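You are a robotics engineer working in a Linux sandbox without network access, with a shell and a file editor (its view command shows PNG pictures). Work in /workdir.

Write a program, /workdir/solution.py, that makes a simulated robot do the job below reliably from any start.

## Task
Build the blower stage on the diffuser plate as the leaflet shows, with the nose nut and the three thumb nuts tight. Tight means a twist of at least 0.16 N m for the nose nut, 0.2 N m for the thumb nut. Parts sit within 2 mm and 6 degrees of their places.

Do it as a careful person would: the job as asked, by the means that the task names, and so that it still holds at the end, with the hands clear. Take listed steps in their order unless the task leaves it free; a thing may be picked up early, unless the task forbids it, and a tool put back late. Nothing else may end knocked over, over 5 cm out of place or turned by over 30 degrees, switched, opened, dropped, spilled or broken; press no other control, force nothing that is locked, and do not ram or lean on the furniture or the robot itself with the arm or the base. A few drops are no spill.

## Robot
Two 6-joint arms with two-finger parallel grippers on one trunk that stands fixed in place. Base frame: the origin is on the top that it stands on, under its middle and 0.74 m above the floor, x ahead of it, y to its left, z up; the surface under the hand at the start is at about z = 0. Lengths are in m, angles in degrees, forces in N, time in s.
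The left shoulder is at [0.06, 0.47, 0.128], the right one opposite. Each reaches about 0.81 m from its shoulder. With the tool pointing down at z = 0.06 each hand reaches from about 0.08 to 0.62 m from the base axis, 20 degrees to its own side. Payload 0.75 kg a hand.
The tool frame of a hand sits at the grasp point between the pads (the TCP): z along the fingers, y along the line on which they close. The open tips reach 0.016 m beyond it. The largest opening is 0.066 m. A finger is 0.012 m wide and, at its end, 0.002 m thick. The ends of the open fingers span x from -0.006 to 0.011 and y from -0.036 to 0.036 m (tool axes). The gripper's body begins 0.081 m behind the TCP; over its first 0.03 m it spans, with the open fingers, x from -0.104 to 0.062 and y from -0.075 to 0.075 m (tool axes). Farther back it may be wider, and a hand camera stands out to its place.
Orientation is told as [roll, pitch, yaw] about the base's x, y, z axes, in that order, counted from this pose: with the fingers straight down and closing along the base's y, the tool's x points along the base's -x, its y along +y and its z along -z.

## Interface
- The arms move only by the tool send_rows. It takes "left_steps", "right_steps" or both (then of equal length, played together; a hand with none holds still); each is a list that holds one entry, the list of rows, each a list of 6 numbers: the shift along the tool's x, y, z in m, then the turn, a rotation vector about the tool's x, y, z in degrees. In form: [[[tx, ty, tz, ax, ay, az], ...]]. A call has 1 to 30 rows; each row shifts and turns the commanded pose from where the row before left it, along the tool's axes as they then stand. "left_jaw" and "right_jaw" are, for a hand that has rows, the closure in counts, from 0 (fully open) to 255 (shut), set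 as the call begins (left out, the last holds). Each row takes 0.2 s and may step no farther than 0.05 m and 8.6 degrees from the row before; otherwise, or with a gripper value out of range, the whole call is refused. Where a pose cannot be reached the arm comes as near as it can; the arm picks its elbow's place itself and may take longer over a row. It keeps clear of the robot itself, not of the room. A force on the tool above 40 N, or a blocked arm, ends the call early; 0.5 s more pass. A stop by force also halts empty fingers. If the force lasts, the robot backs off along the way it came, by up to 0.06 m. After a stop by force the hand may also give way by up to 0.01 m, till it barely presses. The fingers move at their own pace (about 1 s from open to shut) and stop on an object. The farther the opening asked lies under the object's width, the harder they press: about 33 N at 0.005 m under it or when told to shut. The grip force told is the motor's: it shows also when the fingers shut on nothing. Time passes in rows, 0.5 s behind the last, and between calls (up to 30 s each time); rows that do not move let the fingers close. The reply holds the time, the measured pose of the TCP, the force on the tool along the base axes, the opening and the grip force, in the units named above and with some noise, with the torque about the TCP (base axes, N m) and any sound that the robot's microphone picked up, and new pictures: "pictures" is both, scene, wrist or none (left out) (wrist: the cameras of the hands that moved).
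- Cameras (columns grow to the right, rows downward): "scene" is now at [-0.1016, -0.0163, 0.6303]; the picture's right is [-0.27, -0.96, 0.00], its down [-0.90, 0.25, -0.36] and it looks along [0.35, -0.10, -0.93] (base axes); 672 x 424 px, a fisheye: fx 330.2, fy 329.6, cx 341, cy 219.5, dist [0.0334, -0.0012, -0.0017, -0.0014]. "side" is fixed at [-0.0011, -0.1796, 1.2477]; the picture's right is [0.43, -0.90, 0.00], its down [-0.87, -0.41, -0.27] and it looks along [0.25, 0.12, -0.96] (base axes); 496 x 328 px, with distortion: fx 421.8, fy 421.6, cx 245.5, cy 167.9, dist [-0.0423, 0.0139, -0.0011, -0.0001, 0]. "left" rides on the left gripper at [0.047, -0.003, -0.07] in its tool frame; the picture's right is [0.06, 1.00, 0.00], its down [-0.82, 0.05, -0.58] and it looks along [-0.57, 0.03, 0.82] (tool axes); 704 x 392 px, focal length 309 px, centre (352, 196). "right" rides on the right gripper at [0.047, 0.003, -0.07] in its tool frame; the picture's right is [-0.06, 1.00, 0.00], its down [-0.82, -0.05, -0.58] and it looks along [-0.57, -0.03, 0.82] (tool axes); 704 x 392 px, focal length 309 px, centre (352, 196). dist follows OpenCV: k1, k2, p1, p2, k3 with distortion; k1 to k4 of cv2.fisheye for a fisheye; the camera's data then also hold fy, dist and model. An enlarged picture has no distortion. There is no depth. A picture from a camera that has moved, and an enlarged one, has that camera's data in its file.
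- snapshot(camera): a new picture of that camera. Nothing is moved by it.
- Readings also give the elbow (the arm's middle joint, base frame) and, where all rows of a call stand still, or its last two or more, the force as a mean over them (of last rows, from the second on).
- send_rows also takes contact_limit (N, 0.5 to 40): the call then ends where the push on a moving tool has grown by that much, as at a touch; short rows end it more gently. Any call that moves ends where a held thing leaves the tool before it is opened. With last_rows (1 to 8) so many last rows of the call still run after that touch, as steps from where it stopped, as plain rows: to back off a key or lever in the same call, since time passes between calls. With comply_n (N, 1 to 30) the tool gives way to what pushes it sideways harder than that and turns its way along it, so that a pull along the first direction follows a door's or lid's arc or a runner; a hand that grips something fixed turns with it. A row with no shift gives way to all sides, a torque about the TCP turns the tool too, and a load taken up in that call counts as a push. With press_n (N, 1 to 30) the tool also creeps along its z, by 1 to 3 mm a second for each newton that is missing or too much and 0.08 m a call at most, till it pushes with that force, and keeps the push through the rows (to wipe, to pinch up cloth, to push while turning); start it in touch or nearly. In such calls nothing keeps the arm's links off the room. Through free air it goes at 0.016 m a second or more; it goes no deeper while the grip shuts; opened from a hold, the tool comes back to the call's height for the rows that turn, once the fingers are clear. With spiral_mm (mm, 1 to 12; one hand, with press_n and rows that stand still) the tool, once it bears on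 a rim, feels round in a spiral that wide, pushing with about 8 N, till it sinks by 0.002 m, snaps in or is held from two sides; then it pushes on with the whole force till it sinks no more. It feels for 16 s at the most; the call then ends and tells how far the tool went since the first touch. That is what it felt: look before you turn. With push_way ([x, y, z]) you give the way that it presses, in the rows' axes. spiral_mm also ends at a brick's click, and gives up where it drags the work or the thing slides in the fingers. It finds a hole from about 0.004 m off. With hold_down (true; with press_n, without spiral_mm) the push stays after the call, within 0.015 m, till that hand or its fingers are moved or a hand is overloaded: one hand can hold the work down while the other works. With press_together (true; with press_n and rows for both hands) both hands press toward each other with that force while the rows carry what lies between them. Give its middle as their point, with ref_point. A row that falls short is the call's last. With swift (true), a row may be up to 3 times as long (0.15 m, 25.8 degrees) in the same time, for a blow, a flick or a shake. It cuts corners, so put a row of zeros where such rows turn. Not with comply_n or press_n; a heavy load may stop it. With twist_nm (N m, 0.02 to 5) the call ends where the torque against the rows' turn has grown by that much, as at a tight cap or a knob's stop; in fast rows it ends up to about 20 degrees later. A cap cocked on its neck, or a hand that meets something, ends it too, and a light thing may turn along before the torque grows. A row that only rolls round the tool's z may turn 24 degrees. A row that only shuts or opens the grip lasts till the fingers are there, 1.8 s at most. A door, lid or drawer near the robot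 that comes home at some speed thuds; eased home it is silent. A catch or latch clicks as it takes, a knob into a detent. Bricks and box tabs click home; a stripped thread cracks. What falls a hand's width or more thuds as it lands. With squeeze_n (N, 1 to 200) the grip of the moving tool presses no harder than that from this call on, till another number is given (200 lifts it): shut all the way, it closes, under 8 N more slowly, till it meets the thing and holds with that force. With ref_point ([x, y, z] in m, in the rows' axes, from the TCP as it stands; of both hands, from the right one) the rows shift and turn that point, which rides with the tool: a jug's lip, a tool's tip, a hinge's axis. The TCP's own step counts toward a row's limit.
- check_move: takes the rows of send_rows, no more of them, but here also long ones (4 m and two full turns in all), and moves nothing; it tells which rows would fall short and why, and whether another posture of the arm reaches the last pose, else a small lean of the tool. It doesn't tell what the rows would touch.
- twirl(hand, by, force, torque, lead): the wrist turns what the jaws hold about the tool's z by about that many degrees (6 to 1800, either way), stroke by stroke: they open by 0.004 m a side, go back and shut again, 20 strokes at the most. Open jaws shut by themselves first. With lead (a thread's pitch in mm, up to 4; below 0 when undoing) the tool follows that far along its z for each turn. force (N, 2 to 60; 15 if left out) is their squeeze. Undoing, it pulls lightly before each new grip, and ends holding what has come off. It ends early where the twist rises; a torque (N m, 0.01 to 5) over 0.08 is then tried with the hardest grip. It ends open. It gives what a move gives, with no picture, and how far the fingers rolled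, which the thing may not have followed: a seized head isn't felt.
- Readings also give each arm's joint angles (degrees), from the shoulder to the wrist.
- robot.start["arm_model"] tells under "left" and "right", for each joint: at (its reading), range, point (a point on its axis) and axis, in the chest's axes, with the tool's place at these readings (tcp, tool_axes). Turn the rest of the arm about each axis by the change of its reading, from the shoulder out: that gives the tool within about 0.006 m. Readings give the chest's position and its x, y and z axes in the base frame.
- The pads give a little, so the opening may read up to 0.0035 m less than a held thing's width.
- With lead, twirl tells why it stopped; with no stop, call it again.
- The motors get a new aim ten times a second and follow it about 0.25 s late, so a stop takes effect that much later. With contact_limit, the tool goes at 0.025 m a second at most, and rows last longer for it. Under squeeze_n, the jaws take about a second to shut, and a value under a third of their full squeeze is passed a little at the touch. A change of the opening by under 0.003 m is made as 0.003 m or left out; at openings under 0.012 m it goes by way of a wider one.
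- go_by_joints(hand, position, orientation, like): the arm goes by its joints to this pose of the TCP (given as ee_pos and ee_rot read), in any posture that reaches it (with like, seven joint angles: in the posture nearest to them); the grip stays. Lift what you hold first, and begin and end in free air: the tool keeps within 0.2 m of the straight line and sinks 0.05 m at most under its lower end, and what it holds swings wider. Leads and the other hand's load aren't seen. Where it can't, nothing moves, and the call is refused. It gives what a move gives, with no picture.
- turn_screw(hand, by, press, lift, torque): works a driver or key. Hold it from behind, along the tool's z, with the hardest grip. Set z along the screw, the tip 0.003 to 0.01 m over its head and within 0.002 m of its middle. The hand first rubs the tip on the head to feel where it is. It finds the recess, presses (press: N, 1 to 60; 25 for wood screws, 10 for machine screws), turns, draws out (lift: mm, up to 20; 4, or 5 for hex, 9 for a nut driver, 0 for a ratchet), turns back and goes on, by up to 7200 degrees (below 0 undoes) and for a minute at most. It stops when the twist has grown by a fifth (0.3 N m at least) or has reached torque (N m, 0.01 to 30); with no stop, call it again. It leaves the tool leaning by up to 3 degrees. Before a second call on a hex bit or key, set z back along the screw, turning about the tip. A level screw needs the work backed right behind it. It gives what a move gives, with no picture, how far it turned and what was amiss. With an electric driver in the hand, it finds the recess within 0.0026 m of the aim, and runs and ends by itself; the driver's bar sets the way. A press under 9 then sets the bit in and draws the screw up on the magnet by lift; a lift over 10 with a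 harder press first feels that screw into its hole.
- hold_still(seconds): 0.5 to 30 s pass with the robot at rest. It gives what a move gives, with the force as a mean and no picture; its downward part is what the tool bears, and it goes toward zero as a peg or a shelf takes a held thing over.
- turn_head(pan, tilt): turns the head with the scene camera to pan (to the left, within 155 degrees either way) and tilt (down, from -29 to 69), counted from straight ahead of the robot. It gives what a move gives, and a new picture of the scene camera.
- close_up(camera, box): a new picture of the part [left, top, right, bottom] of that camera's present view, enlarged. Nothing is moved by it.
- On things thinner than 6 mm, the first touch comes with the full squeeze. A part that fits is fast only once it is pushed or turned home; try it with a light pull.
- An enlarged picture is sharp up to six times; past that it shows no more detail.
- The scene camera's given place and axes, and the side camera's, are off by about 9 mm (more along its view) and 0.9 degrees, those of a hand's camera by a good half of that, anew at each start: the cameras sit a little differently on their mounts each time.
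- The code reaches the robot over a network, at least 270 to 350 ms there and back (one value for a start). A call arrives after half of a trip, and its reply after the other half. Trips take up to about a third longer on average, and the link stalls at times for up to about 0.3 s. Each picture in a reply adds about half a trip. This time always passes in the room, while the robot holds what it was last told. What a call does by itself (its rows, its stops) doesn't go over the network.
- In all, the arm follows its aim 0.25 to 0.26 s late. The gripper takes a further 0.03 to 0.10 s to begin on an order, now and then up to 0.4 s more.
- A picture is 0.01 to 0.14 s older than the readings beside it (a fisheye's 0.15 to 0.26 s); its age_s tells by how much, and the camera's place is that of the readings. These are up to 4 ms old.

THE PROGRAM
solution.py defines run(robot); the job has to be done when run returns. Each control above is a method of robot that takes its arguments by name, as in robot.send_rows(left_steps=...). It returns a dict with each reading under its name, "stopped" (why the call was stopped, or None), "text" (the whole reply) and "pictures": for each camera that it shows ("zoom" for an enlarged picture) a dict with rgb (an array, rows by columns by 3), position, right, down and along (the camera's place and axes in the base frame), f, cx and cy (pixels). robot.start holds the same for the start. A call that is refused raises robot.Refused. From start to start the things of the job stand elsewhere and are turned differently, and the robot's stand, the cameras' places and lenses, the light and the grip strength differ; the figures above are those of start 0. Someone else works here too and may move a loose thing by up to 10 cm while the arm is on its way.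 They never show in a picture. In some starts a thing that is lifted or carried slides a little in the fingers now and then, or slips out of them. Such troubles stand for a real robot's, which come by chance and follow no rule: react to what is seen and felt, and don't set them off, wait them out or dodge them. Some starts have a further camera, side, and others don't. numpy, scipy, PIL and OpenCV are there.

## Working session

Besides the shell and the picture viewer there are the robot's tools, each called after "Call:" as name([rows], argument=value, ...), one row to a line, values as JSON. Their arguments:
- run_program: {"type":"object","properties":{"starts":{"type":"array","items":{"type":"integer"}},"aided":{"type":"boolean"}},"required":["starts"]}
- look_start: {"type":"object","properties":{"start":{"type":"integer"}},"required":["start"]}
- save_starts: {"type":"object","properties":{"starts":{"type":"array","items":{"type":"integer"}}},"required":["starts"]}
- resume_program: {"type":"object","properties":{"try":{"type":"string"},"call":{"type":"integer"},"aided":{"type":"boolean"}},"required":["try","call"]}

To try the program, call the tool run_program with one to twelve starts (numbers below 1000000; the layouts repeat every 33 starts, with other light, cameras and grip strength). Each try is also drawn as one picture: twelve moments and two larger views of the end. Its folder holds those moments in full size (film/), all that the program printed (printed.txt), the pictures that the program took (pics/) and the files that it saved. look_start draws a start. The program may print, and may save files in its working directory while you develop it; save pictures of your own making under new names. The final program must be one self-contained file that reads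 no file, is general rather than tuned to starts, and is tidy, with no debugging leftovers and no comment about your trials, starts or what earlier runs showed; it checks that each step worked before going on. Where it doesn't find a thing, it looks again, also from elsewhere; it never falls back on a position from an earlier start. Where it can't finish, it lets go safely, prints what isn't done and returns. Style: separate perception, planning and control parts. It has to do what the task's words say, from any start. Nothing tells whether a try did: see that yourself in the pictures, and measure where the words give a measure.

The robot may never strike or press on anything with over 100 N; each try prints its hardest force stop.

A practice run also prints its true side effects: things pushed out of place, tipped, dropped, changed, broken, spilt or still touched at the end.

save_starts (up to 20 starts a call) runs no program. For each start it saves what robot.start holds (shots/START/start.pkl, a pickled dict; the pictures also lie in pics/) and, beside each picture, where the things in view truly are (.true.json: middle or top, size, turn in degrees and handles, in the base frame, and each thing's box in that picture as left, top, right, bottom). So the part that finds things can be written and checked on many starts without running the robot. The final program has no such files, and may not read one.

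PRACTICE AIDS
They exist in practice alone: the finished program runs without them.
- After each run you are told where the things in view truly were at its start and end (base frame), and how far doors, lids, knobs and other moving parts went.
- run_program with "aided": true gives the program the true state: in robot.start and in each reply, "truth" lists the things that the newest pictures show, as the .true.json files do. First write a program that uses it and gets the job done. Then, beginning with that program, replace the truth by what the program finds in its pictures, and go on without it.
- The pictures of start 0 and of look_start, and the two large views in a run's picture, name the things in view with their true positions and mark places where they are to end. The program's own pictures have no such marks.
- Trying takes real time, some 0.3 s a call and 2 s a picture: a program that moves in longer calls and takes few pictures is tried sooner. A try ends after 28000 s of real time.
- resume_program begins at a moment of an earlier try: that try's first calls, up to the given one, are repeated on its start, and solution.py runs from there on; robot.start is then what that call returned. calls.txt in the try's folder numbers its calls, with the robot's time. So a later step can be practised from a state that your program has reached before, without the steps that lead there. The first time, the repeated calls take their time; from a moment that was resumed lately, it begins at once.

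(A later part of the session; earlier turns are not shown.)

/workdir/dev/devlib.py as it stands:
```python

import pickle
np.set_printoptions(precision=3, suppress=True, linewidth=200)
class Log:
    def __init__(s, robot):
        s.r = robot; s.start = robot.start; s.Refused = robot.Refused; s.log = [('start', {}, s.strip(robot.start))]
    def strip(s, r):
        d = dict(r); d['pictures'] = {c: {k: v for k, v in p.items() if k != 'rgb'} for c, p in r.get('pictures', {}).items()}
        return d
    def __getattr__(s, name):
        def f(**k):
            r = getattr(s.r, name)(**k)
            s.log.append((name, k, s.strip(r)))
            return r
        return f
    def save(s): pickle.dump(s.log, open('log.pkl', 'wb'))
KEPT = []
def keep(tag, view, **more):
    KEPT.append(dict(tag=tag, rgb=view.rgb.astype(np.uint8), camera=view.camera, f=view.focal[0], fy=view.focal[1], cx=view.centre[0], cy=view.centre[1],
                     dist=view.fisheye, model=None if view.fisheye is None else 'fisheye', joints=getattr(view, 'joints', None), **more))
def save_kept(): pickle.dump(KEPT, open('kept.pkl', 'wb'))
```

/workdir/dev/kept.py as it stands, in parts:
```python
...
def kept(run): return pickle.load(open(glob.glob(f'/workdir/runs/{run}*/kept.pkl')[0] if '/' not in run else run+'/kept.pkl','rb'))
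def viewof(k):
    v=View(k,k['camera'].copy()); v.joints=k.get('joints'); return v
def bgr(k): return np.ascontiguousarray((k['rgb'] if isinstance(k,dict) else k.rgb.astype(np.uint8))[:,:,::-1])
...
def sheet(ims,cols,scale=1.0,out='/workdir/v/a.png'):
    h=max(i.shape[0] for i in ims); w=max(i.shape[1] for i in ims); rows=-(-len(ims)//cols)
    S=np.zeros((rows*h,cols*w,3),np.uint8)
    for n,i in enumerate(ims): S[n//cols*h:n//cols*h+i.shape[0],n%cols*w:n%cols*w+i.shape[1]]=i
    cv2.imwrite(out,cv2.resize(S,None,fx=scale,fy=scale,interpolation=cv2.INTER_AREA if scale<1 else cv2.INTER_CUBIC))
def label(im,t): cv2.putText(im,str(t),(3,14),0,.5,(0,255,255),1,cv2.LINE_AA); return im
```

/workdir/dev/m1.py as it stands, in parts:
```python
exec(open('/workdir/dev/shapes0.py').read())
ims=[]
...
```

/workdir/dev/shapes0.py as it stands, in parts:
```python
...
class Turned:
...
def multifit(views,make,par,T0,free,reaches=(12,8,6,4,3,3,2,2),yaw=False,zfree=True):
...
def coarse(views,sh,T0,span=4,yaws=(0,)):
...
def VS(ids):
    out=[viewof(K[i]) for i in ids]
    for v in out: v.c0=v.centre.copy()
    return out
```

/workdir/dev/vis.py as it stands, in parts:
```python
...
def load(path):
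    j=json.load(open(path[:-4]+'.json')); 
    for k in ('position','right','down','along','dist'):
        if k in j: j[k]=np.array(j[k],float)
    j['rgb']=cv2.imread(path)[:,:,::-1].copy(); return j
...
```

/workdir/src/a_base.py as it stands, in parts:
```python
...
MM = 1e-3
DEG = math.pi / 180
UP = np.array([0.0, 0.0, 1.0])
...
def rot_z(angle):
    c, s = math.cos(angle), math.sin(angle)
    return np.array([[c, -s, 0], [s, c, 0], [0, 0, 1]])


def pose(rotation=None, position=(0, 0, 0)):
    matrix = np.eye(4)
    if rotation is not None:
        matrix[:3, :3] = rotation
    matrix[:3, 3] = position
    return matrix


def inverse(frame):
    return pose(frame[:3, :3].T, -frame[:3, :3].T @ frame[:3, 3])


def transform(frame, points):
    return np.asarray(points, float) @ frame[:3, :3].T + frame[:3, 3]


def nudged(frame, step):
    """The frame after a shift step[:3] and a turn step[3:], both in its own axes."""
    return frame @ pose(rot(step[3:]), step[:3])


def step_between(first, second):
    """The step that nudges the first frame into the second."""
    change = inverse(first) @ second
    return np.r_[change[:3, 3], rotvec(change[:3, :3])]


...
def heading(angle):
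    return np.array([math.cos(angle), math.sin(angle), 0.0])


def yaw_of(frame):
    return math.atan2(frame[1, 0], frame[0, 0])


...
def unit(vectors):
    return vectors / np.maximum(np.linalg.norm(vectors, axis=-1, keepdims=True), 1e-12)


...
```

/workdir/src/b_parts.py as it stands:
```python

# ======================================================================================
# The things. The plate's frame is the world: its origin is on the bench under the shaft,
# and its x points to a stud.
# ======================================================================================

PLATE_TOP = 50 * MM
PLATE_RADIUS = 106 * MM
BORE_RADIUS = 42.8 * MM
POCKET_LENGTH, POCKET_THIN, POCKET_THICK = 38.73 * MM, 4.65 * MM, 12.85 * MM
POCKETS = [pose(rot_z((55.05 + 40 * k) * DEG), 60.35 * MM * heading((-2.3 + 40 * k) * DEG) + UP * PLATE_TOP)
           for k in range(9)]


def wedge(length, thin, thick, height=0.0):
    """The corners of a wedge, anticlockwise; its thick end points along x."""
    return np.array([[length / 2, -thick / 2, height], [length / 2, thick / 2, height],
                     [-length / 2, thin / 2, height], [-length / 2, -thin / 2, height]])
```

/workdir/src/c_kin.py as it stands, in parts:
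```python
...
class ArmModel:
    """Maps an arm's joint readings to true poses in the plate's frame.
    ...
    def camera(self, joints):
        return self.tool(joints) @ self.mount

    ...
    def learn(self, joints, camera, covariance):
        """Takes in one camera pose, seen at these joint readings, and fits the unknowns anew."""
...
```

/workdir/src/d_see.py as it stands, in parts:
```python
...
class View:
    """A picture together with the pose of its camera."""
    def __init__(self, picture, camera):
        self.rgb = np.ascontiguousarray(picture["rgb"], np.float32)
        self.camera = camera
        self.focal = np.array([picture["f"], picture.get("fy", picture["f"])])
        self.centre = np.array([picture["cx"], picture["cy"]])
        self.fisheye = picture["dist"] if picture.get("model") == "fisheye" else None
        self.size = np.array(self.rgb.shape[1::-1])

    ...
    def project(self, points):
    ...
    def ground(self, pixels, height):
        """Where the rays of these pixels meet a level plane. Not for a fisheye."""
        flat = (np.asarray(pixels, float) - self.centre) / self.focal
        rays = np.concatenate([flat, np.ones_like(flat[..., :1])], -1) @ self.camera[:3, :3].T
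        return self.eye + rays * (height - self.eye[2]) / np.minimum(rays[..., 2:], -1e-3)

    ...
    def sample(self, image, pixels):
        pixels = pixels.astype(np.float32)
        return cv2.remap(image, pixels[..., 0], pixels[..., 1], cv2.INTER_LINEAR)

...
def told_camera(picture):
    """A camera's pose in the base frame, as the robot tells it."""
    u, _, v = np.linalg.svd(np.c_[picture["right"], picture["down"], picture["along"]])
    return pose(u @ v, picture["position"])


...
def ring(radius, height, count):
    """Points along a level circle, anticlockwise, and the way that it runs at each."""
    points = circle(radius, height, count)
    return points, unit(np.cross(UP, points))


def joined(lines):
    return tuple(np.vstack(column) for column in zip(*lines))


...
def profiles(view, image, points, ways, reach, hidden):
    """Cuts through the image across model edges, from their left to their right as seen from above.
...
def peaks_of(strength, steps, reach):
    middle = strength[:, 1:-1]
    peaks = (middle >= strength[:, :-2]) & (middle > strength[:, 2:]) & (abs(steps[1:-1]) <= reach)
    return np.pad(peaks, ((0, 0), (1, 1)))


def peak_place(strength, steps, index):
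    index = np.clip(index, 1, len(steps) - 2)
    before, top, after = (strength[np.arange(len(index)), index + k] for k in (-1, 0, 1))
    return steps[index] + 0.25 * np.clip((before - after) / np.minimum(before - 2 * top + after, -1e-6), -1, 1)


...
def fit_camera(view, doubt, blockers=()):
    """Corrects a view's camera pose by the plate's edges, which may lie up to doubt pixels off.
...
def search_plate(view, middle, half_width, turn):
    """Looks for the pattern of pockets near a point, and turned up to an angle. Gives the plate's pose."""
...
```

View /workdir/v/a.png

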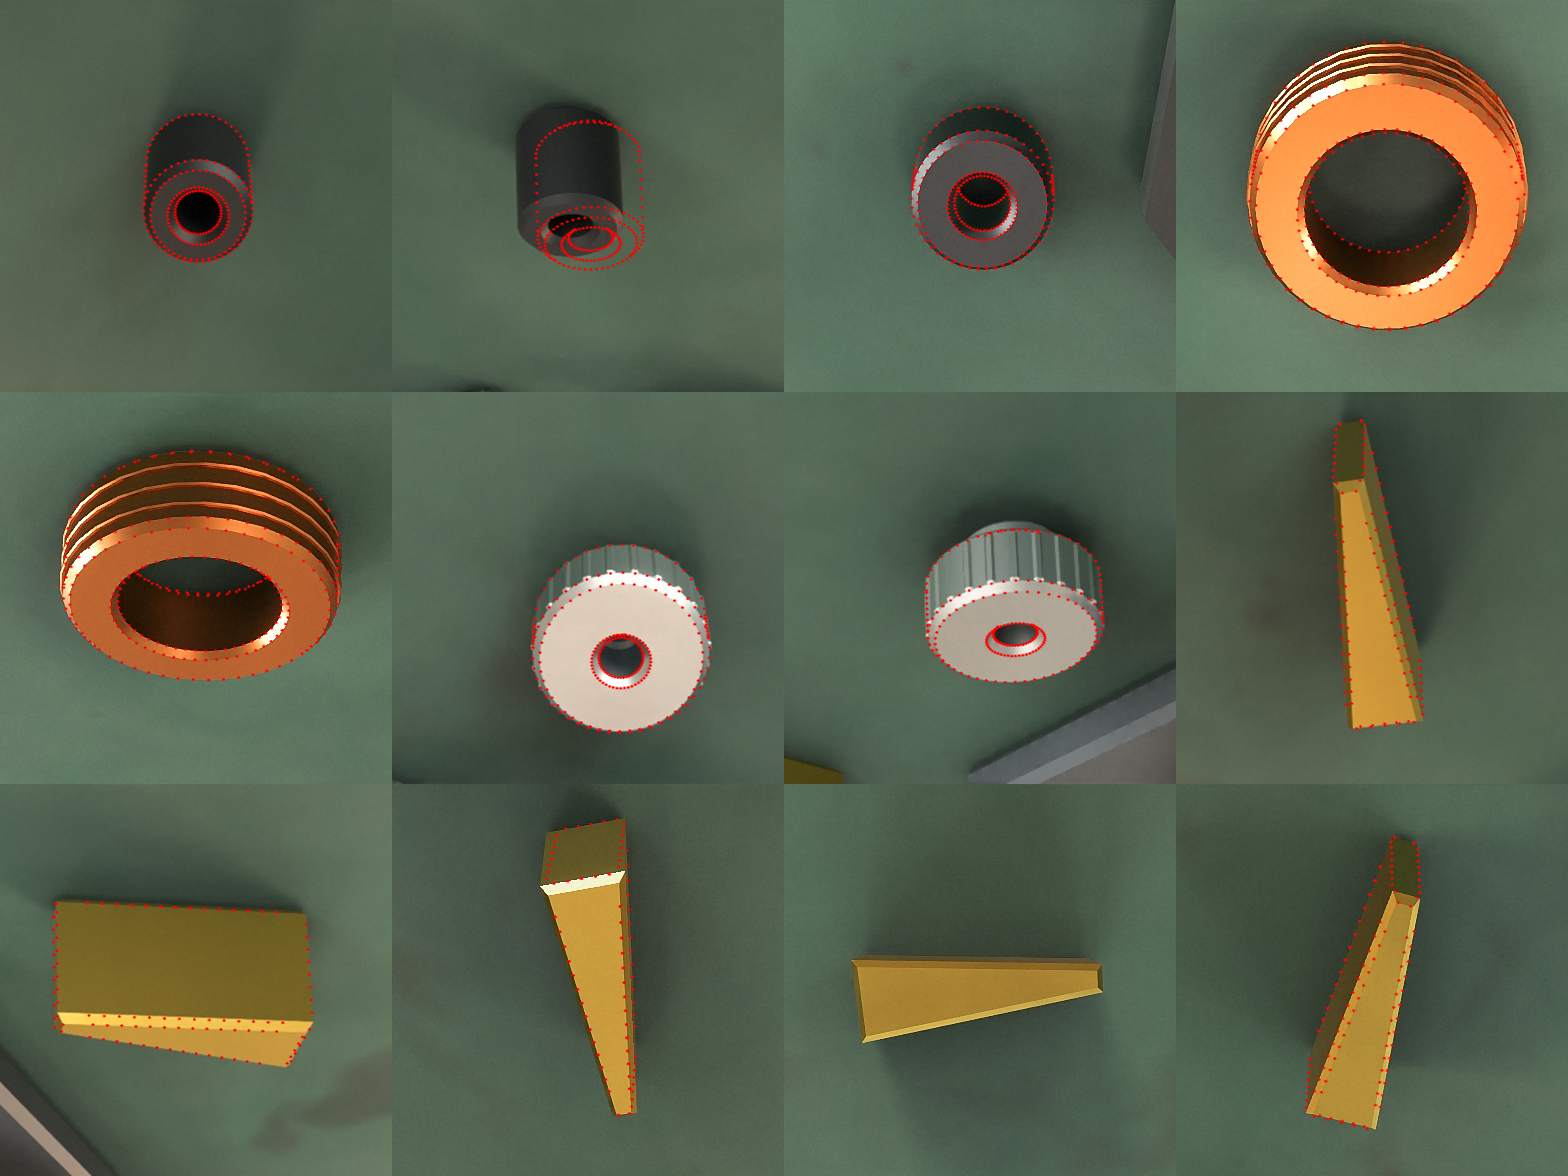

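```bash
cd /workdir && sed -i 's/self.centre = np.array(\[picture\["cx"\], picture\["cy"\]\])/self.centre = np.array([picture["cx"], picture["cy"]]) - 0.5/' src/d_see.py && sed -i 's/cx=view.centre\[0\], cy=view.centre\[1\]/cx=view.centre[0] + .5, cy=view.centre[1] + .5/' dev/devlib.py && cat > dev/m2.py <<'EOF'
exec(open('/workdir/dev/kept.py').read())
K=kept('009')
# old 2x pictures as well
old=pickle.load(open('/workdir/runs/006_start0/pics.pkl','rb')); F=pickle.load(open('/workdir/runs/006_start0/fits.pkl','rb'))
print(type(old[0]),len(old),len(F),F[0].keys())
V=[viewof(k) for k in K if k['tag']=='plate']+[viewof(K[i]) for i in (0,18,20,14,15,16,10,11,12)]
par=np.array([60.35,55.05,38.73,4.65,12.85,42.8,106.])
def outline(p):
    corners=wedge(p[2]*MM,p[3]*MM,p[4]*MM); P=[pose(rot_z((p[1]+40*k)*DEG),p[0]*MM*heading((-2.3+40*k)*DEG)+UP*PLATE_TOP) for k in range(9)]
    L=[]
    for T in P:
        c=transform(T,corners)
        for a,b,n in zip(c,np.roll(c,-1,0),(5,14,2,14)):
            t=np.linspace(.15,.85,n)[:,None] if n>2 else np.array([[.4],[.6]]); L.append((a+(b-a)*t,np.tile(unit(b-a),(n,1))))
    rim,w=ring(p[6]*MM,PLATE_TOP,150)
    return joined(L+[ring(p[5]*MM,PLATE_TOP,80),(rim,-w)])
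X=np.zeros((len(V),7)); C0=[v.camera for v in V]
for reach in (7,4,3,2,2):
    P,W=outline(par); A=[]
    for v,x,c in zip(V,X,C0):
        v.camera=nudged(c,x[:6]*1e-3); px,ac,st,sl,free=profiles(v,v.rgb.mean(2),P,W,reach,None)
        pk=peaks_of(sl,st,reach)&(sl>np.maximum(4,.4*sl.max(1))[:,None]); last=len(st)-1-np.argmax(pk[:,::-1],1)
        A.append((px+ac*peak_place(sl,st,last)[:,None],ac,free&pk.any(1)))
    def f(y):
        P,W=outline(np.r_[y[:6],106]); out=[]
        for v,x,c,(e,ac,ok) in zip(V,y[8:].reshape(-1,6),C0,A):
            v.camera=nudged(c,x*1e-3); out.append(((v.project(P[ok])-e[ok])*ac[ok]).sum(1)-y[6 if v.focal[0]<320 else 7])
        return np.r_[np.concatenate(out),y[8:]*.1]
    r=least_squares(f,np.r_[par[:6],0,0,X[:,:6].ravel()],loss='cauchy',f_scale=max(.3,reach/5),max_nfev=6); par[:6]=r.x[:6]; X[:,:6]=r.x[8:].reshape(-1,6)
    print(r.x[:8],np.median(abs(r.fun)))
# radial error of rim by angle
P,W=outline(par); v=V[0]; e,ac,ok=A[0]; g=v.ground(e,PLATE_TOP); print((np.hypot(g[-150:,0],g[-150:,1])/MM)[ok[-150:]][:40].round(2))
EOF
python3 dev/m2.py
```

```text
<class 'tuple'> 120 120 dict_keys(['h', 'tag', 'r', 'i', 'Rc', 'tc', 'Rv', 'tv', 'med', 'n'])
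[60.423 55.074 38.947  4.802 13.031 42.918  0.279  0.238] 0.1280399689028954
[60.395 55.04  38.811  4.758 12.923 42.834  0.217  0.06 ] 0.1368352731622935
[60.375 55.053 38.787  4.688 12.857 42.802  0.183  0.038] 0.12494637600880026
[60.414 55.038 38.864  4.732 12.94  42.864  0.226  0.147] 0.11876586244372717
[60.409 55.061 38.843  4.702 12.934 42.852  0.206  0.109] 0.11874895596405043
[106.17 106.06 106.34 106.22 106.16 106.34 106.16 106.17 106.14 106.27 106.21 106.11 106.29 106.16 106.22 106.52 108.5  108.01 106.4  106.49 106.11 106.23 106.24 106.35 106.31 106.32 106.33 106.41
 106.21 106.2  106.42 106.25 106.28 106.31 106.19 106.28 106.35 106.17 106.35 106.3 ]
```

```bash
cd /workdir && sed -i 's/^BORE_RADIUS = 42.8 \* MM/BORE_RADIUS = 42.85 * MM/; s/= 38.73 \* MM, 4.65 \* MM, 12.85 \* MM/= 38.8 * MM, 4.72 * MM, 12.89 * MM/; s/60.35 \* MM/60.4 * MM/' src/b_parts.py && cat > dev/m3.py <<'EOF'
exec(open('/workdir/dev/shapes0.py').read())
M={}
for m in (K[9],K[54]):
    h=m['side']; M[h]=ArmModel(h,m['rough'])
    for k in K:
        if k['tag']=='plate' and k['side']==h:
            v=viewof(k); cov=fit_camera(v,5); M[h].learn(v.joints,v.camera,cov)
    print(h,np.array([step_between(s,M[h].camera(q))/([MM]*3+[DEG]*3) for q,s,w in M[h].sightings]).std(0))
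for k in K:
    if 'joints' in k and k['joints'] is not None: k['camera']=M[k['side']].camera(k['joints'])
pickle.dump(K,open('/workdir/runs/009_start0/kept.pkl','wb'))
# side elevations: project pictures on the vertical plane through the axis
def elev(k,c,w,z0,z1,res):
    v=viewof(k); d=unit((v.eye-c)*[1,1,0]); s=np.cross(UP,d); a=np.arange(-w,w,res)*MM; z=np.arange(z1,z0,-res)*MM
    im=v.sample(v.rgb,v.project(c*[1,1,0]+a[None,:,None]*s+z[:,None,None]*UP)).astype(np.uint8)[:,:,::-1].copy()
    for zz in range(int(np.ceil(z0/10))*10,int(z1),10): y=int((z1-zz)/res); cv2.line(im,(0,y),(12,y),(0,0,255)); cv2.putText(im,str(zz),(14,y+4),0,.4,(0,0,255))
    return im
ims=[]
def go(ids,make,par,free,at,span=4,yaws=(0,),**k):
    V=VS(ids); T0=coarse(V,make(**par),pose(None,at),span,yaws); a,T=multifit(V,make,par,T0,free,**k); ims.extend(a[1::2]); return T
def stud(r0,r1,h0,H,rt,c): return Turned([(0,0),(r0,0),(r0,h0),(r1,h0+.1),(r1,H-c),(rt,H),(0,H)],[1,3,5])
T=go([10,11,12],stud,dict(r0=3,r1=3,h0=14,H=36,rt=2,c=1.5),['r0','r1','h0','H','rt','c'],.093*heading(-120*DEG)+UP*.05,zfree=False)
print('stud r, angle',np.hypot(*T[:2,3]),math.atan2(T[1,3],T[0,3])/DEG)
for k in (10,11,12,13):
    v=viewof(K[k]); 
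def tri(obs):
    r=least_squares(lambda x:np.concatenate([viewof(K[i]).project(x)-uv for i,uv in obs]),[0,0,.05]); return (r.x*1000).round(2),abs(r.fun).max().round(1)
def P(i,x,y,col,row): return (i,np.array([x/.9-392*col+156,y/.9-392*row]))
print('stud top',tri([P(10,176,182,0,0),P(11,535,243,1,0),P(12,883,243,2,0)]))
print('shaft top',tri([P(14,1588,198,4,0),P(15,179,604,0,1),P(16,536,638,1,1)]))
print('flange',tri([P(14,1591,133,4,0),P(15,177,472,0,1),P(16,529,433,1,1)]))
def Q(i,x,y,col,row): return (i,np.array([x-392*col+156,y-392*row]))
print('neck top',tri([Q(35,222,95,0,0),Q(36,609,157,1,0),Q(37,977,108,2,0)]))
print('hub top',tri([Q(55,200,537,0,1),Q(56,596,592,1,1),Q(57,972,588,2,1)]))
print('nose tip',tri([Q(63,185,1465,0,3),Q(65,1056,1410,2,3)]))
EOF
python3 dev/m3.py
```

```text
right [0.158 0.197 0.086 0.037 0.032 0.021]
left [0.079 0.142 0.038 0.03  0.019 0.005]Traceback (most recent call last):
  File "/workdir/dev/m3.py", line 22, in <module>
    T=go([10,11,12],stud,dict(r0=3,r1=3,h0=14,H=36,rt=2,c=1.5),['r0','r1','h0','H','rt','c'],.093*heading(-120*DEG)+UP*.05,zfree=False)
  File "/workdir/dev/m3.py", line 20, in go
    V=VS(ids); T0=coarse(V,make(**par),pose(None,at),span,yaws); a,T=multifit(V,make,par,T0,free,**k); ims.extend(a[1::2]); return T
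                                                                     ~~~~~~~~^^^^^^^^^^^^^^^^^^^^^^^^
  File "<string>", line 60, in multifit
    return func(*args, **kwargs)
    result = trf(vector_fun.fun, vector_fun.jac, x0, f0, J0, lb, ub, ftol, xtol,
                 gtol, max_nfev, x_scale, loss_function, tr_solver,
                 tr_options.copy(), verbose, callback=callback_wrapped)
    return trf_no_bounds(
        fun, jac, x0, f0, J0, ftol, xtol, gtol, max_nfev, x_scale,
        loss_function, tr_solver, tr_options, verbose, callback=callback)
    f_new = fun(x_new)
    self._update_fun()
    ~~~~~~~~~~~~~~~~^^
    self.f = self.fun_wrapped(xp_copy(self.x))
             ~~~~~~~~~~~~~~~~^^^^^^^^^^^^^^^^^
    return np.atleast_1d(self.fun(x))
                         ~~~~~~~~^^^
    return self.f(x, *self.args, **self.kwargs)
           ~~~~~~^^^^^^^^^^^^^^^^^^^^^^^^^^^^^^
  File "<string>", line 58, in f
IndexError: boolean index did not match indexed array along axis 0; size of axis is 192 but size of corresponding boolean axis is 176
```

```bash
cd /workdir && cat > dev/m4.py <<'EOF'
exec(open('/workdir/dev/shapes0.py').read())
def tri(obs):
    r=least_squares(lambda x:np.concatenate([viewof(K[i]).project(x)-uv for i,uv in obs]),[0,0,.05] if 'at' not in K[obs[0][0]] else K[obs[0][0]]['at']); print(abs(r.fun).max().round(1),end=' '); return (r.x*1000).round(2)
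def P(i,x,y,col,row): return (i,np.array([x/.9-392*col+156,y/.9-392*row]))
def Q(i,x,y,col,row): return (i,np.array([x-392*col+156,y-392*row]))
C={}
for n,o in dict(stud=[P(10,176,182,0,0),P(11,535,243,1,0),P(12,883,243,2,0)],shaft=[P(14,1588,198,4,0),P(15,179,604,0,1),P(16,536,638,1,1)],flange=[P(14,1591,133,4,0),P(15,177,472,0,1),P(16,529,433,1,1)],
   neck=[Q(35,222,95,0,0),Q(36,609,157,1,0),Q(37,977,108,2,0)],hub=[Q(55,200,537,0,1),Q(56,596,592,1,1),Q(57,972,588,2,1)],nosetip=[Q(63,185,1465,0,3),Q(65,1056,1410,2,3)],
   thumb=[P(39,220,1221,0,3),P(40,559,1300,1,3),P(41,884,1226,2,3)],thumb2=[P(43,1675,1205,4,3),P(44,234,1677,0,4),P(45,531,1529,1,4)]).items(): C[n]=tri(o); print(n,C[n])
print(np.hypot(*C['stud'][:2]),math.atan2(C['stud'][1],C['stud'][0])/DEG)
def elev(k,c,w,z0,z1):
    res=(z1-z0)/480; v=viewof(K[k]); c=np.array(c)*MM; d=unit((v.eye-c)*[1,1,0]); s=np.cross(UP,d); a=np.arange(-w,w,res)*MM; z=np.arange(z1,z0,-res)*MM
    im=v.sample(v.rgb,v.project(c*[1,1,0]+a[None,:,None]*s+z[:,None,None]*UP)).astype(np.uint8)[:,:,::-1].copy()
    for zz in range(int(np.ceil(z0/5))*5,int(z1),5): y=int((z1-zz)/res); cv2.line(im,(0,y),(im.shape[1],y),(0,0,255)) if zz%10==0 else 0; cv2.putText(im,str(zz),(2,y+4),0,.4,(0,255,255))
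    for x in range(-int(w//5)*5,int(w),5): cv2.line(im,(int((x+w)/res),470),(int((x+w)/res),480 if x else 440),(0,255,255))
    return im
ims=[elev(13,C['stud'],9,45,95),elev(16,C['shaft'],17,25,115),elev(58,C['hub'],30,-5,55),elev(38,C['neck'],40,-10,55),elev(42,C['thumb'],16,-5,22)]
cv2.imwrite('/workdir/v/a.png',np.hstack([i[:480] for i in ims]))
EOF
python3 dev/m4.py
```

```text
1.1 stud [-46.94 -81.55  89.48]
0.8 shaft [ -0.03  -0.24 102.39]
1.0 flange [-0.09 -0.21 35.46]
0.6 neck [  78.93 -406.43   41.15]
0.4 hub [194.14 374.82  46.26]
1.0 nosetip [ 18.51 306.05  10.49]
0.4 thumb [  46.05 -148.39   14.27]
2.0 thumb2 [ -80.57 -449.92   14.5 ]
94.09445307774523 -119.92463572654988
```

View /workdir/v/a.png

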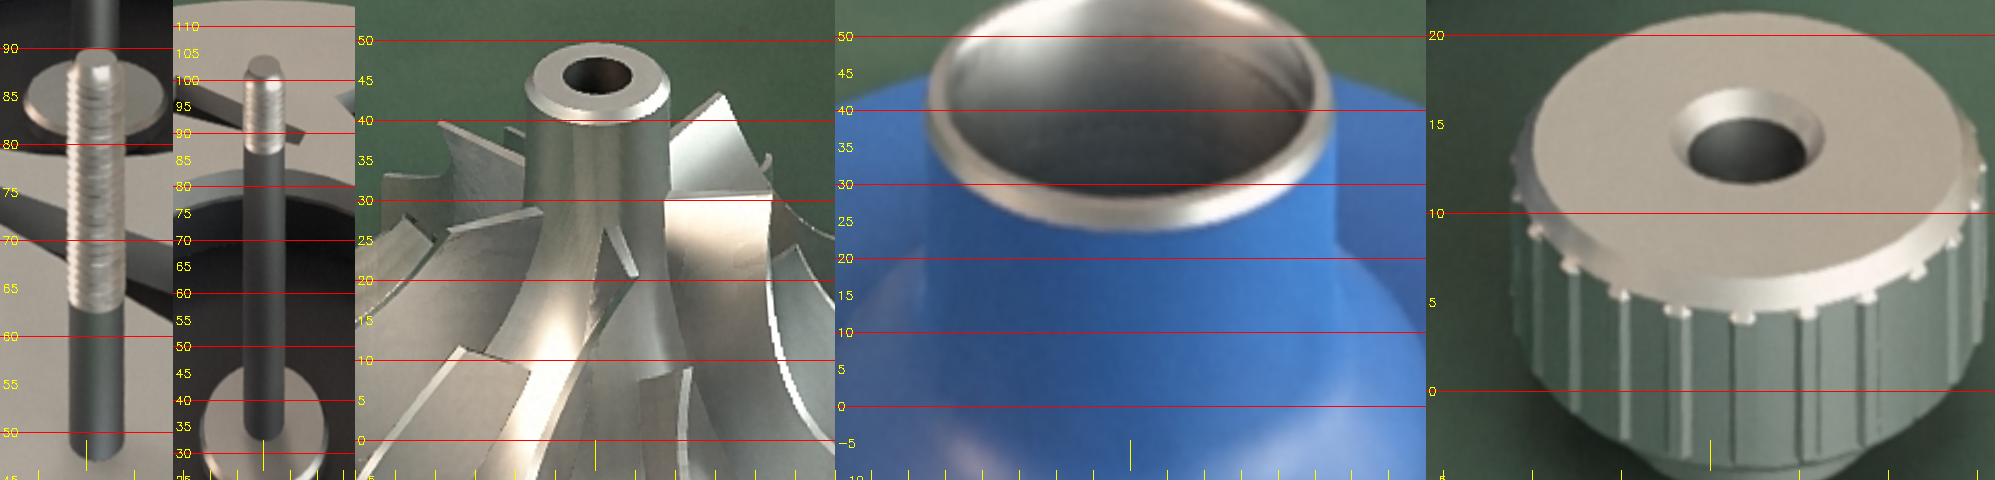

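```bash
cd /workdir && cat > dev/m5.py <<'EOF'
exec(open('/workdir/dev/shapes0.py').read())
def tri(obs):
    r=least_squares(lambda x:np.concatenate([viewof(K[i]).project(x)-uv for i,uv in obs]),[0,0,.05] if 'at' not in K[obs[0][0]] else K[obs[0][0]]['at']); print(abs(r.fun).max().round(1),end=' '); return (r.x*1000).round(2)
class Shroud:
    def __init__(s,rd,t,H,rn,rt,ri,rh,rl,wl,rs):
        s.p=dict(rd=rd,t=t,H=H,rn=rn,rt=rt,ri=ri,rh=rh,rl=rl,wl=wl,rs=rs); s.body=Turned([(ri,0),(rd,0),(rd,t),(38,t),(rn,t+14),(rn,H-1),(rt,H),(ri,H)],[1,2,5,6,7])
    def seen(s,P,eye): return s.body.seen(P,eye)
    def lines(s,eye):
        p=s.p; L=[ring(*s.body.profile[i],72) for i in s.body.marks]
        for k in range(3):
            T=pose(rot_z(k*120*DEG))@pose(None,[p['rs']*MM,0,p['t']*MM]); a,w=ring(p['rh']*MM,0,12); b,w2=ring(p['rl']*MM,0,24); i=np.r_[0:5,20:24]
            L+=[(transform(T,a),w@T[:3,:3].T),(transform(T,b[i]),w2[i]@T[:3,:3].T)]
            for sg in(-1,1):
                a=np.array([p['rl']*math.cos(1.25),sg*p['rl']*math.sin(1.25),0])*MM; b=np.array([-14,sg*p['wl'],0])*MM; t=np.linspace(.1,.9,6)[:,None]
                L.append((transform(T,a+(b-a)*t),np.tile(unit(b-a),(6,1))@T[:3,:3].T))
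        return joined(L)
V=VS([35,36,37]); par=dict(rd=80,t=4,H=42,rn=27.5,rt=26.5,ri=25,rh=3.5,rl=10,wl=15,rs=94)
T0=coarse(V,Shroud(**par),pose(None,[.0789,-.4064,-.001]),1.3,np.arange(0,120,2))
ims,T=multifit(V,Shroud,par,T0,list(par),reaches=(10,7,5,4,3,2,2),yaw=True); print(yaw_of(T)/DEG)
def nose(ro,h,c,H,r1,r2,r3,ri): return Turned([(ri,0),(ri+1,0),(ro-c,0),(ro,c),(ro,h),(r1,h+(H-h)*.3),(r2,h+(H-h)*.6),(r3,h+(H-h)*.85),(0,H),(0,13),(ri,13)],[0,1,2,3,4])
V=VS([63,64,65]); par=dict(ro=11,h=12,c=1,H=26,r1=10,r2=8,r3=4.8,ri=4.2); tip=np.array([.01851,.30605,.0105]); best=[]
base=tri([(64,np.array([642-392+156,1275-3*392])),(66,np.array([1294-3*392+156,1303-3*392]))]); print(base); ax=unit((tip-base*MM)*[1,1,0])
T0=pose(np.c_[UP,np.cross(ax,UP),ax],tip-ax*.026); T0=coarse(V,nose(**par),T0,3)
import itertools
class Fix:
    def __init__(s,**p): s.t=nose(**p)
    def seen(s,P,e): return s.t.seen(P,e)
    def lines(s,e): return s.t.lines(e)
a,T=multifit(V,Fix,par,T0,['ro','h','c','r1','r2','r3','ri'],yaw=2); ims+=a
def imp(rb,hb,ro,c,ri,H): return Turned([(ri,0),(rb,0),(rb,hb),(20,8),(10,22),(ro,32),(ro,H-c),(ro-c,H),(ri,H)],[2,6,7,8])
V=VS([55,56,57]); par=dict(rb=40,hb=2.5,ro=9,c=1,ri=4.3,H=46); T0=coarse(V,imp(**par),pose(None,[.19414,.37482,0]),1); a,T=multifit(V,imp,par,T0,['rb','hb','ro','c','ri']); ims+=a[:2]
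sheet(ims,4)
EOF
python3 dev/m5.py
```

```text
{'rd': 80.06, 't': 2.96, 'H': 43.32, 'rn': 26.95, 'rt': 24.63, 'ri': 24.63, 'rh': 3.12, 'rl': 12.13, 'wl': 15.54, 'rs': 94.0} pos [  79.393 -406.479    2.918] rot [-0.119 -0.105 -0.82 ] shift px [ 0.9  0.2 -0.4 -0.1 -0.2  0.2] med 0.17
73.17968628152602
1.6 [ -7.98 309.24  10.27]
{'ro': 10.88, 'h': 12.03, 'c': 1.06, 'r1': 9.96, 'r2': 7.4, 'r3': 4.29, 'ri': 3.43} pos [-10.271 313.839   9.135] rot [0.117 1.704 2.906] shift px [-14.4  35.6 -34.9   1.1  22.3  29.3] med 0.55
{'rb': 40.08, 'hb': 3.84, 'ro': 9.03, 'c': 1.02, 'ri': 4.3} pos [194.123 374.856   0.294] rot [0.012 0.006 0.   ] shift px [-0.3  0.7  0.1 -0.2  0.1  0.5] med 0.11
```

View /workdir/v/a.png

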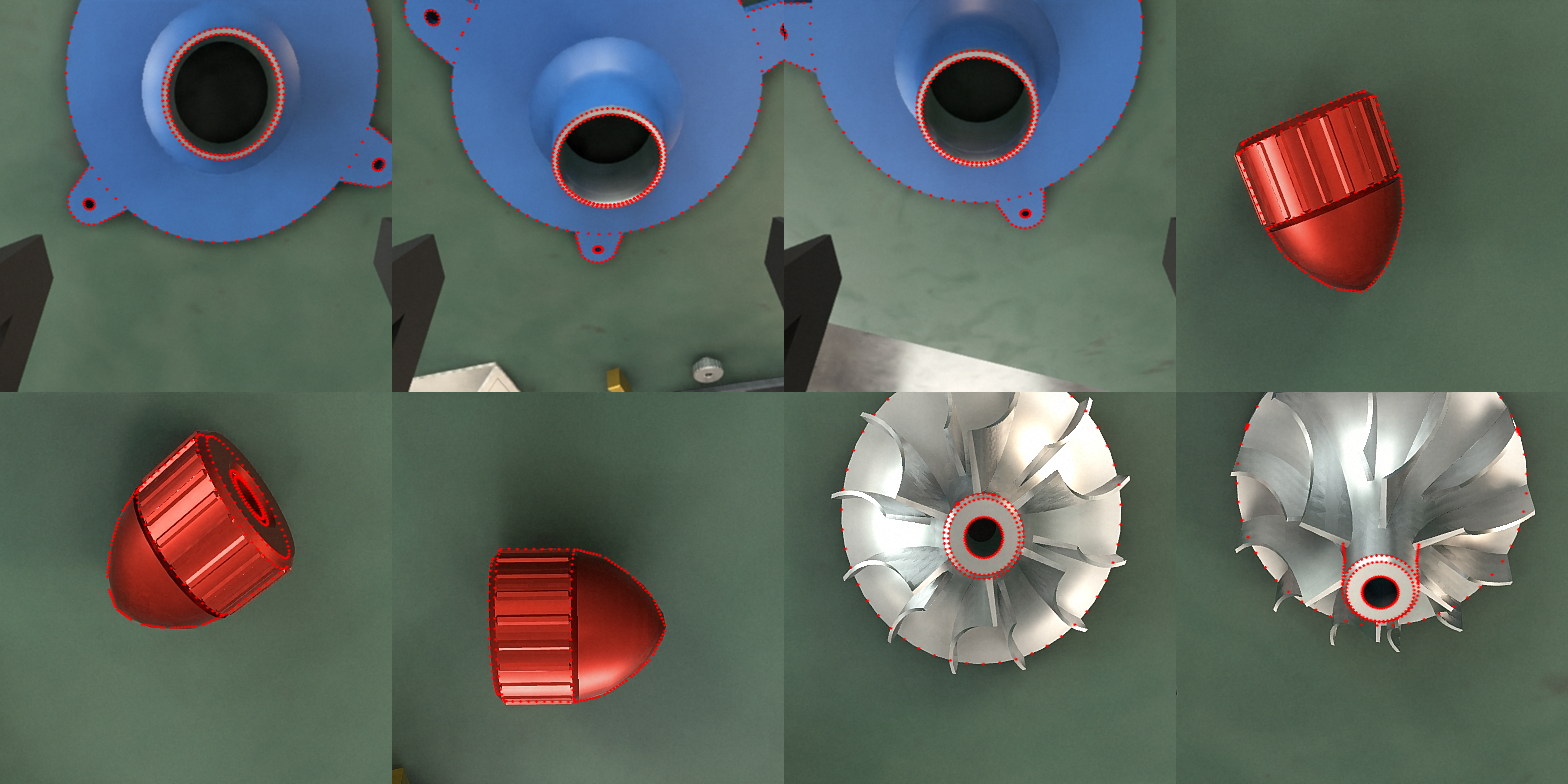

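```bash
cd /workdir
python3 - <<'EOF'
exec(open('/workdir/dev/kept.py').read())
ims=[]
for s in (0,5,18,9):
    S=pickle.load(open(f'/workdir/shots/{s}/start.pkl','rb'))
    if 'side' in S['pictures']: ims.append(cv2.resize(bgr(S['pictures']['side']),None,fx=1.5,fy=1.5))
import json
def loadpic(f):
    j=json.load(open(f[:-4]+'.json')); j['rgb']=cv2.imread(f)[:,:,::-1]; return j
ims=ims[:2]+[bgr(loadpic(glob.glob('/workdir/runs/009_start0/pics/*_scene.png')[-1] if 0 else sorted(glob.glob('/workdir/runs/009_start0/pics/*_scene.png'))[1]))]
ims.append(cv2.resize(cv2.imread(sorted(glob.glob('/workdir/runs/009_start0/film/*'))[4]),(744,492),interpolation=cv2.INTER_AREA))
sheet(ims,2)
print(sorted(glob.glob('/workdir/runs/009_start0/film/*')))
EOF
```

```text
['/workdir/runs/009_start0/film/00_0s.png', '/workdir/runs/009_start0/film/01_19s.png', '/workdir/runs/009_start0/film/02_48s.png', '/workdir/runs/009_start0/film/03_74s.png', '/workdir/runs/009_start0/film/04_92s.png', '/workdir/runs/009_start0/film/05_111s.png', '/workdir/runs/009_start0/film/06_146s.png', '/workdir/runs/009_start0/film/07_182s.png', '/workdir/runs/009_start0/film/08_219s.png', '/workdir/runs/009_start0/film/09_264s.png', '/workdir/runs/009_start0/film/10_338s.png', '/workdir/runs/009_start0/film/11_395s.png']
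```

View /workdir/v/a.png

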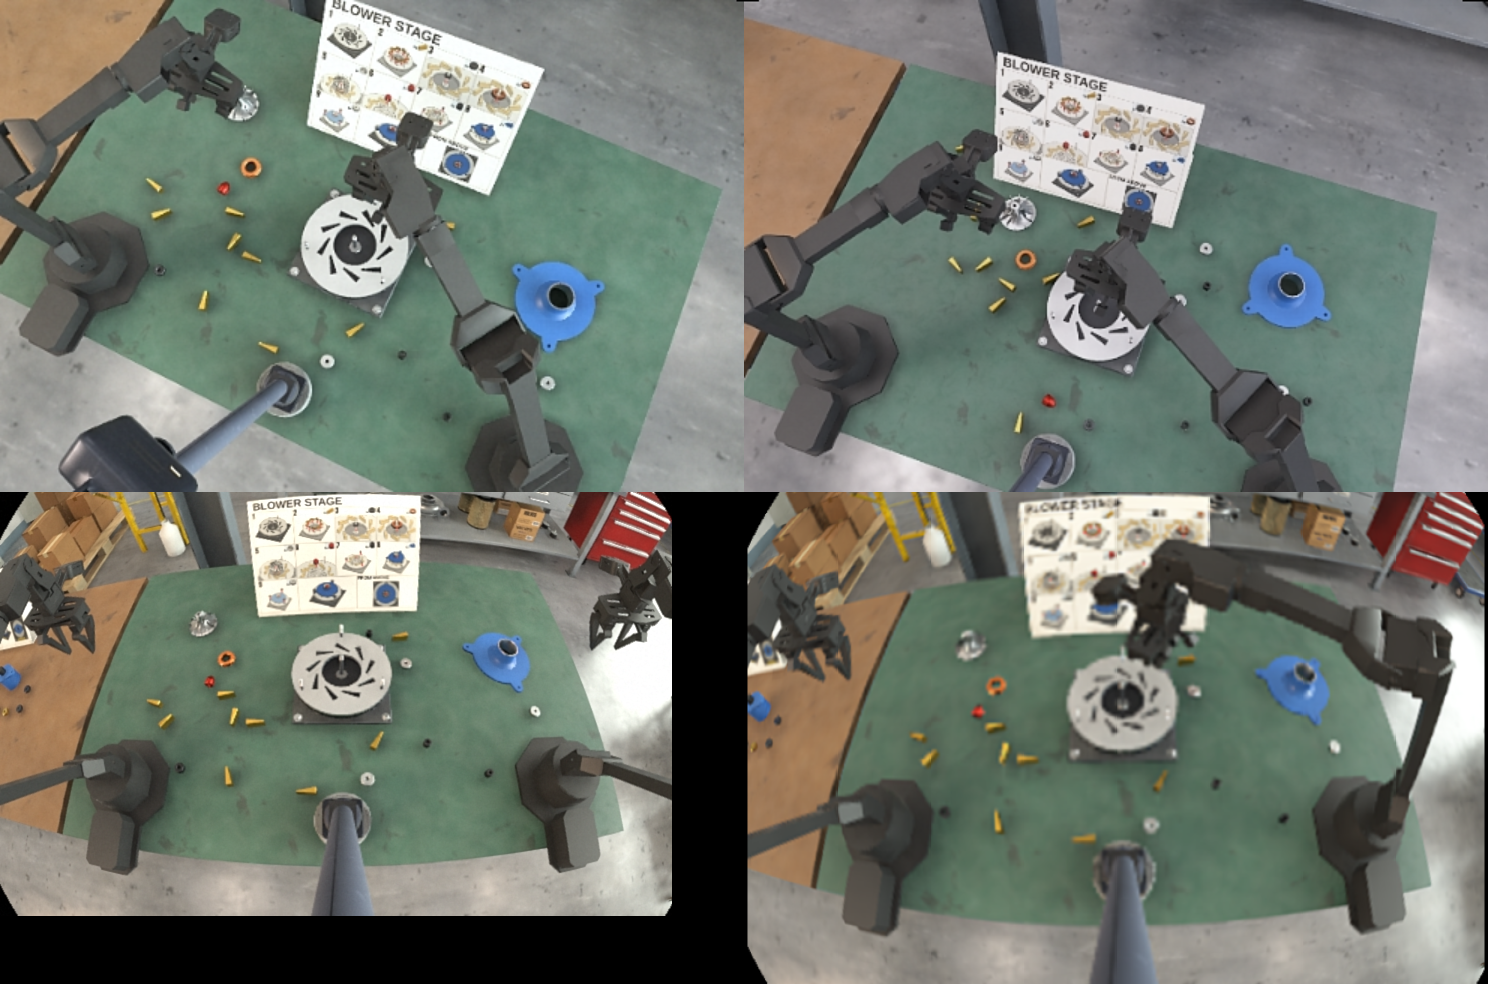

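```bash
cd /workdir && cat > dev/m6.py <<'EOF'
exec(open('/workdir/dev/kept.py').read())
import json
def loadpic(f):
    j=json.load(open(f[:-4]+'.json')); j['rgb']=cv2.imread(f)[:,:,::-1]; return j
K=kept('009'); pic=loadpic(sorted(glob.glob('/workdir/runs/009_start0/pics/*_scene.png'))[1]); zp=loadpic(sorted(glob.glob('/workdir/runs/009_start0/pics/*_zoom.png'))[0])
vz=viewof(K[0]); fit_camera(vz,5); D=vz.camera@inverse(told_camera(zp)); v=View(pic,D@told_camera(pic)); print('scene cam',v.eye, pic['position'])
def g(uv,z=0): return least_squares(lambda p:v.project([p[0],p[1],z])-uv,[0,0]).x
print('leaflet foot',g([257,124]),g([417,119]))
def f(x):
    a,b=np.r_[g([257,124]),0],np.r_[g([417,119]),0]; n=np.cross(UP,unit(b-a)); up=(n*math.sin(x[0])+UP*math.cos(x[0]))*x[1]
    return np.r_[v.project(a+up)-[247,9],v.project(b+up)-[422,3]]
r=least_squares(f,[.3,.2]); print('lean, length',r.x[0]/DEG,r.x[1],r.fun)
print('mast foot',g([314,326],.005),g([371,326],.005),g([342,300],.005))
print('arm base',g([169,290]),g([516,280]),g([130,247]),g([553,246]))
for z in (0,.008,.012): print('plate base',z,g([292.5,230],z),g([392,230],z))
print('mat',g([147,84]),g([62,340]),g([622,338]),g([535,85]))
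# leaflet in all starts
P=pickle.load(open('/workdir/dev/plates.pkl','rb'))
for s in range(33):
    p=pickle.load(open(f'/workdir/shots/{s}/start.pkl','rb'))['pictures']['scene']; v=View(p,told_camera(p)); T=search_plate(v,[.3,0],.25,6*DEG); v.camera=inverse(T)@v.camera
    xs=np.arange(.15,.36,.002); ys=np.arange(.35,-.35,-.002); im=v.sample(v.rgb,v.project(np.stack(np.broadcast_arrays(xs[::-1,None],ys[None],0),-1))).astype(np.uint8)[:,:,::-1].copy()
    for x in (.2,.25,.3): cv2.line(im,(0,int((.358-x)/.002)),(350,int((.358-x)/.002)),(0,0,255))
    for y in (-.2,0,.2): cv2.line(im,(int((.35-y)/.002),0),(int((.35-y)/.002),105),(0,0,255))
    P[s]=label(im,s)
sheet([P[s] for s in range(33)],4,1)
EOF
python3 dev/m6.py
```

```text
scene cam [-0.404 -0.     0.624] [-0.0898, 0.0001, 0.6379]
leaflet foot [0.218 0.226] [ 0.232 -0.204]
lean, length 30.688061721305367 0.3055911891563898 [-0.878 -0.547 -0.791  0.599]
mast foot [-0.301  0.053] [-0.301 -0.053] [-0.25   0.001]
arm base [-0.239  0.366] [-0.222 -0.37 ] [-0.143  0.497] [-0.147 -0.491]
plate base 0 [-0.098  0.105] [-0.099 -0.106]
plate base 0.008 [-0.102  0.104] [-0.103 -0.104]
plate base 0.012 [-0.103  0.103] [-0.105 -0.104]
mat [0.462 0.67 ] [-0.386  0.651] [-0.388 -0.645] [ 0.44  -0.659]
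```

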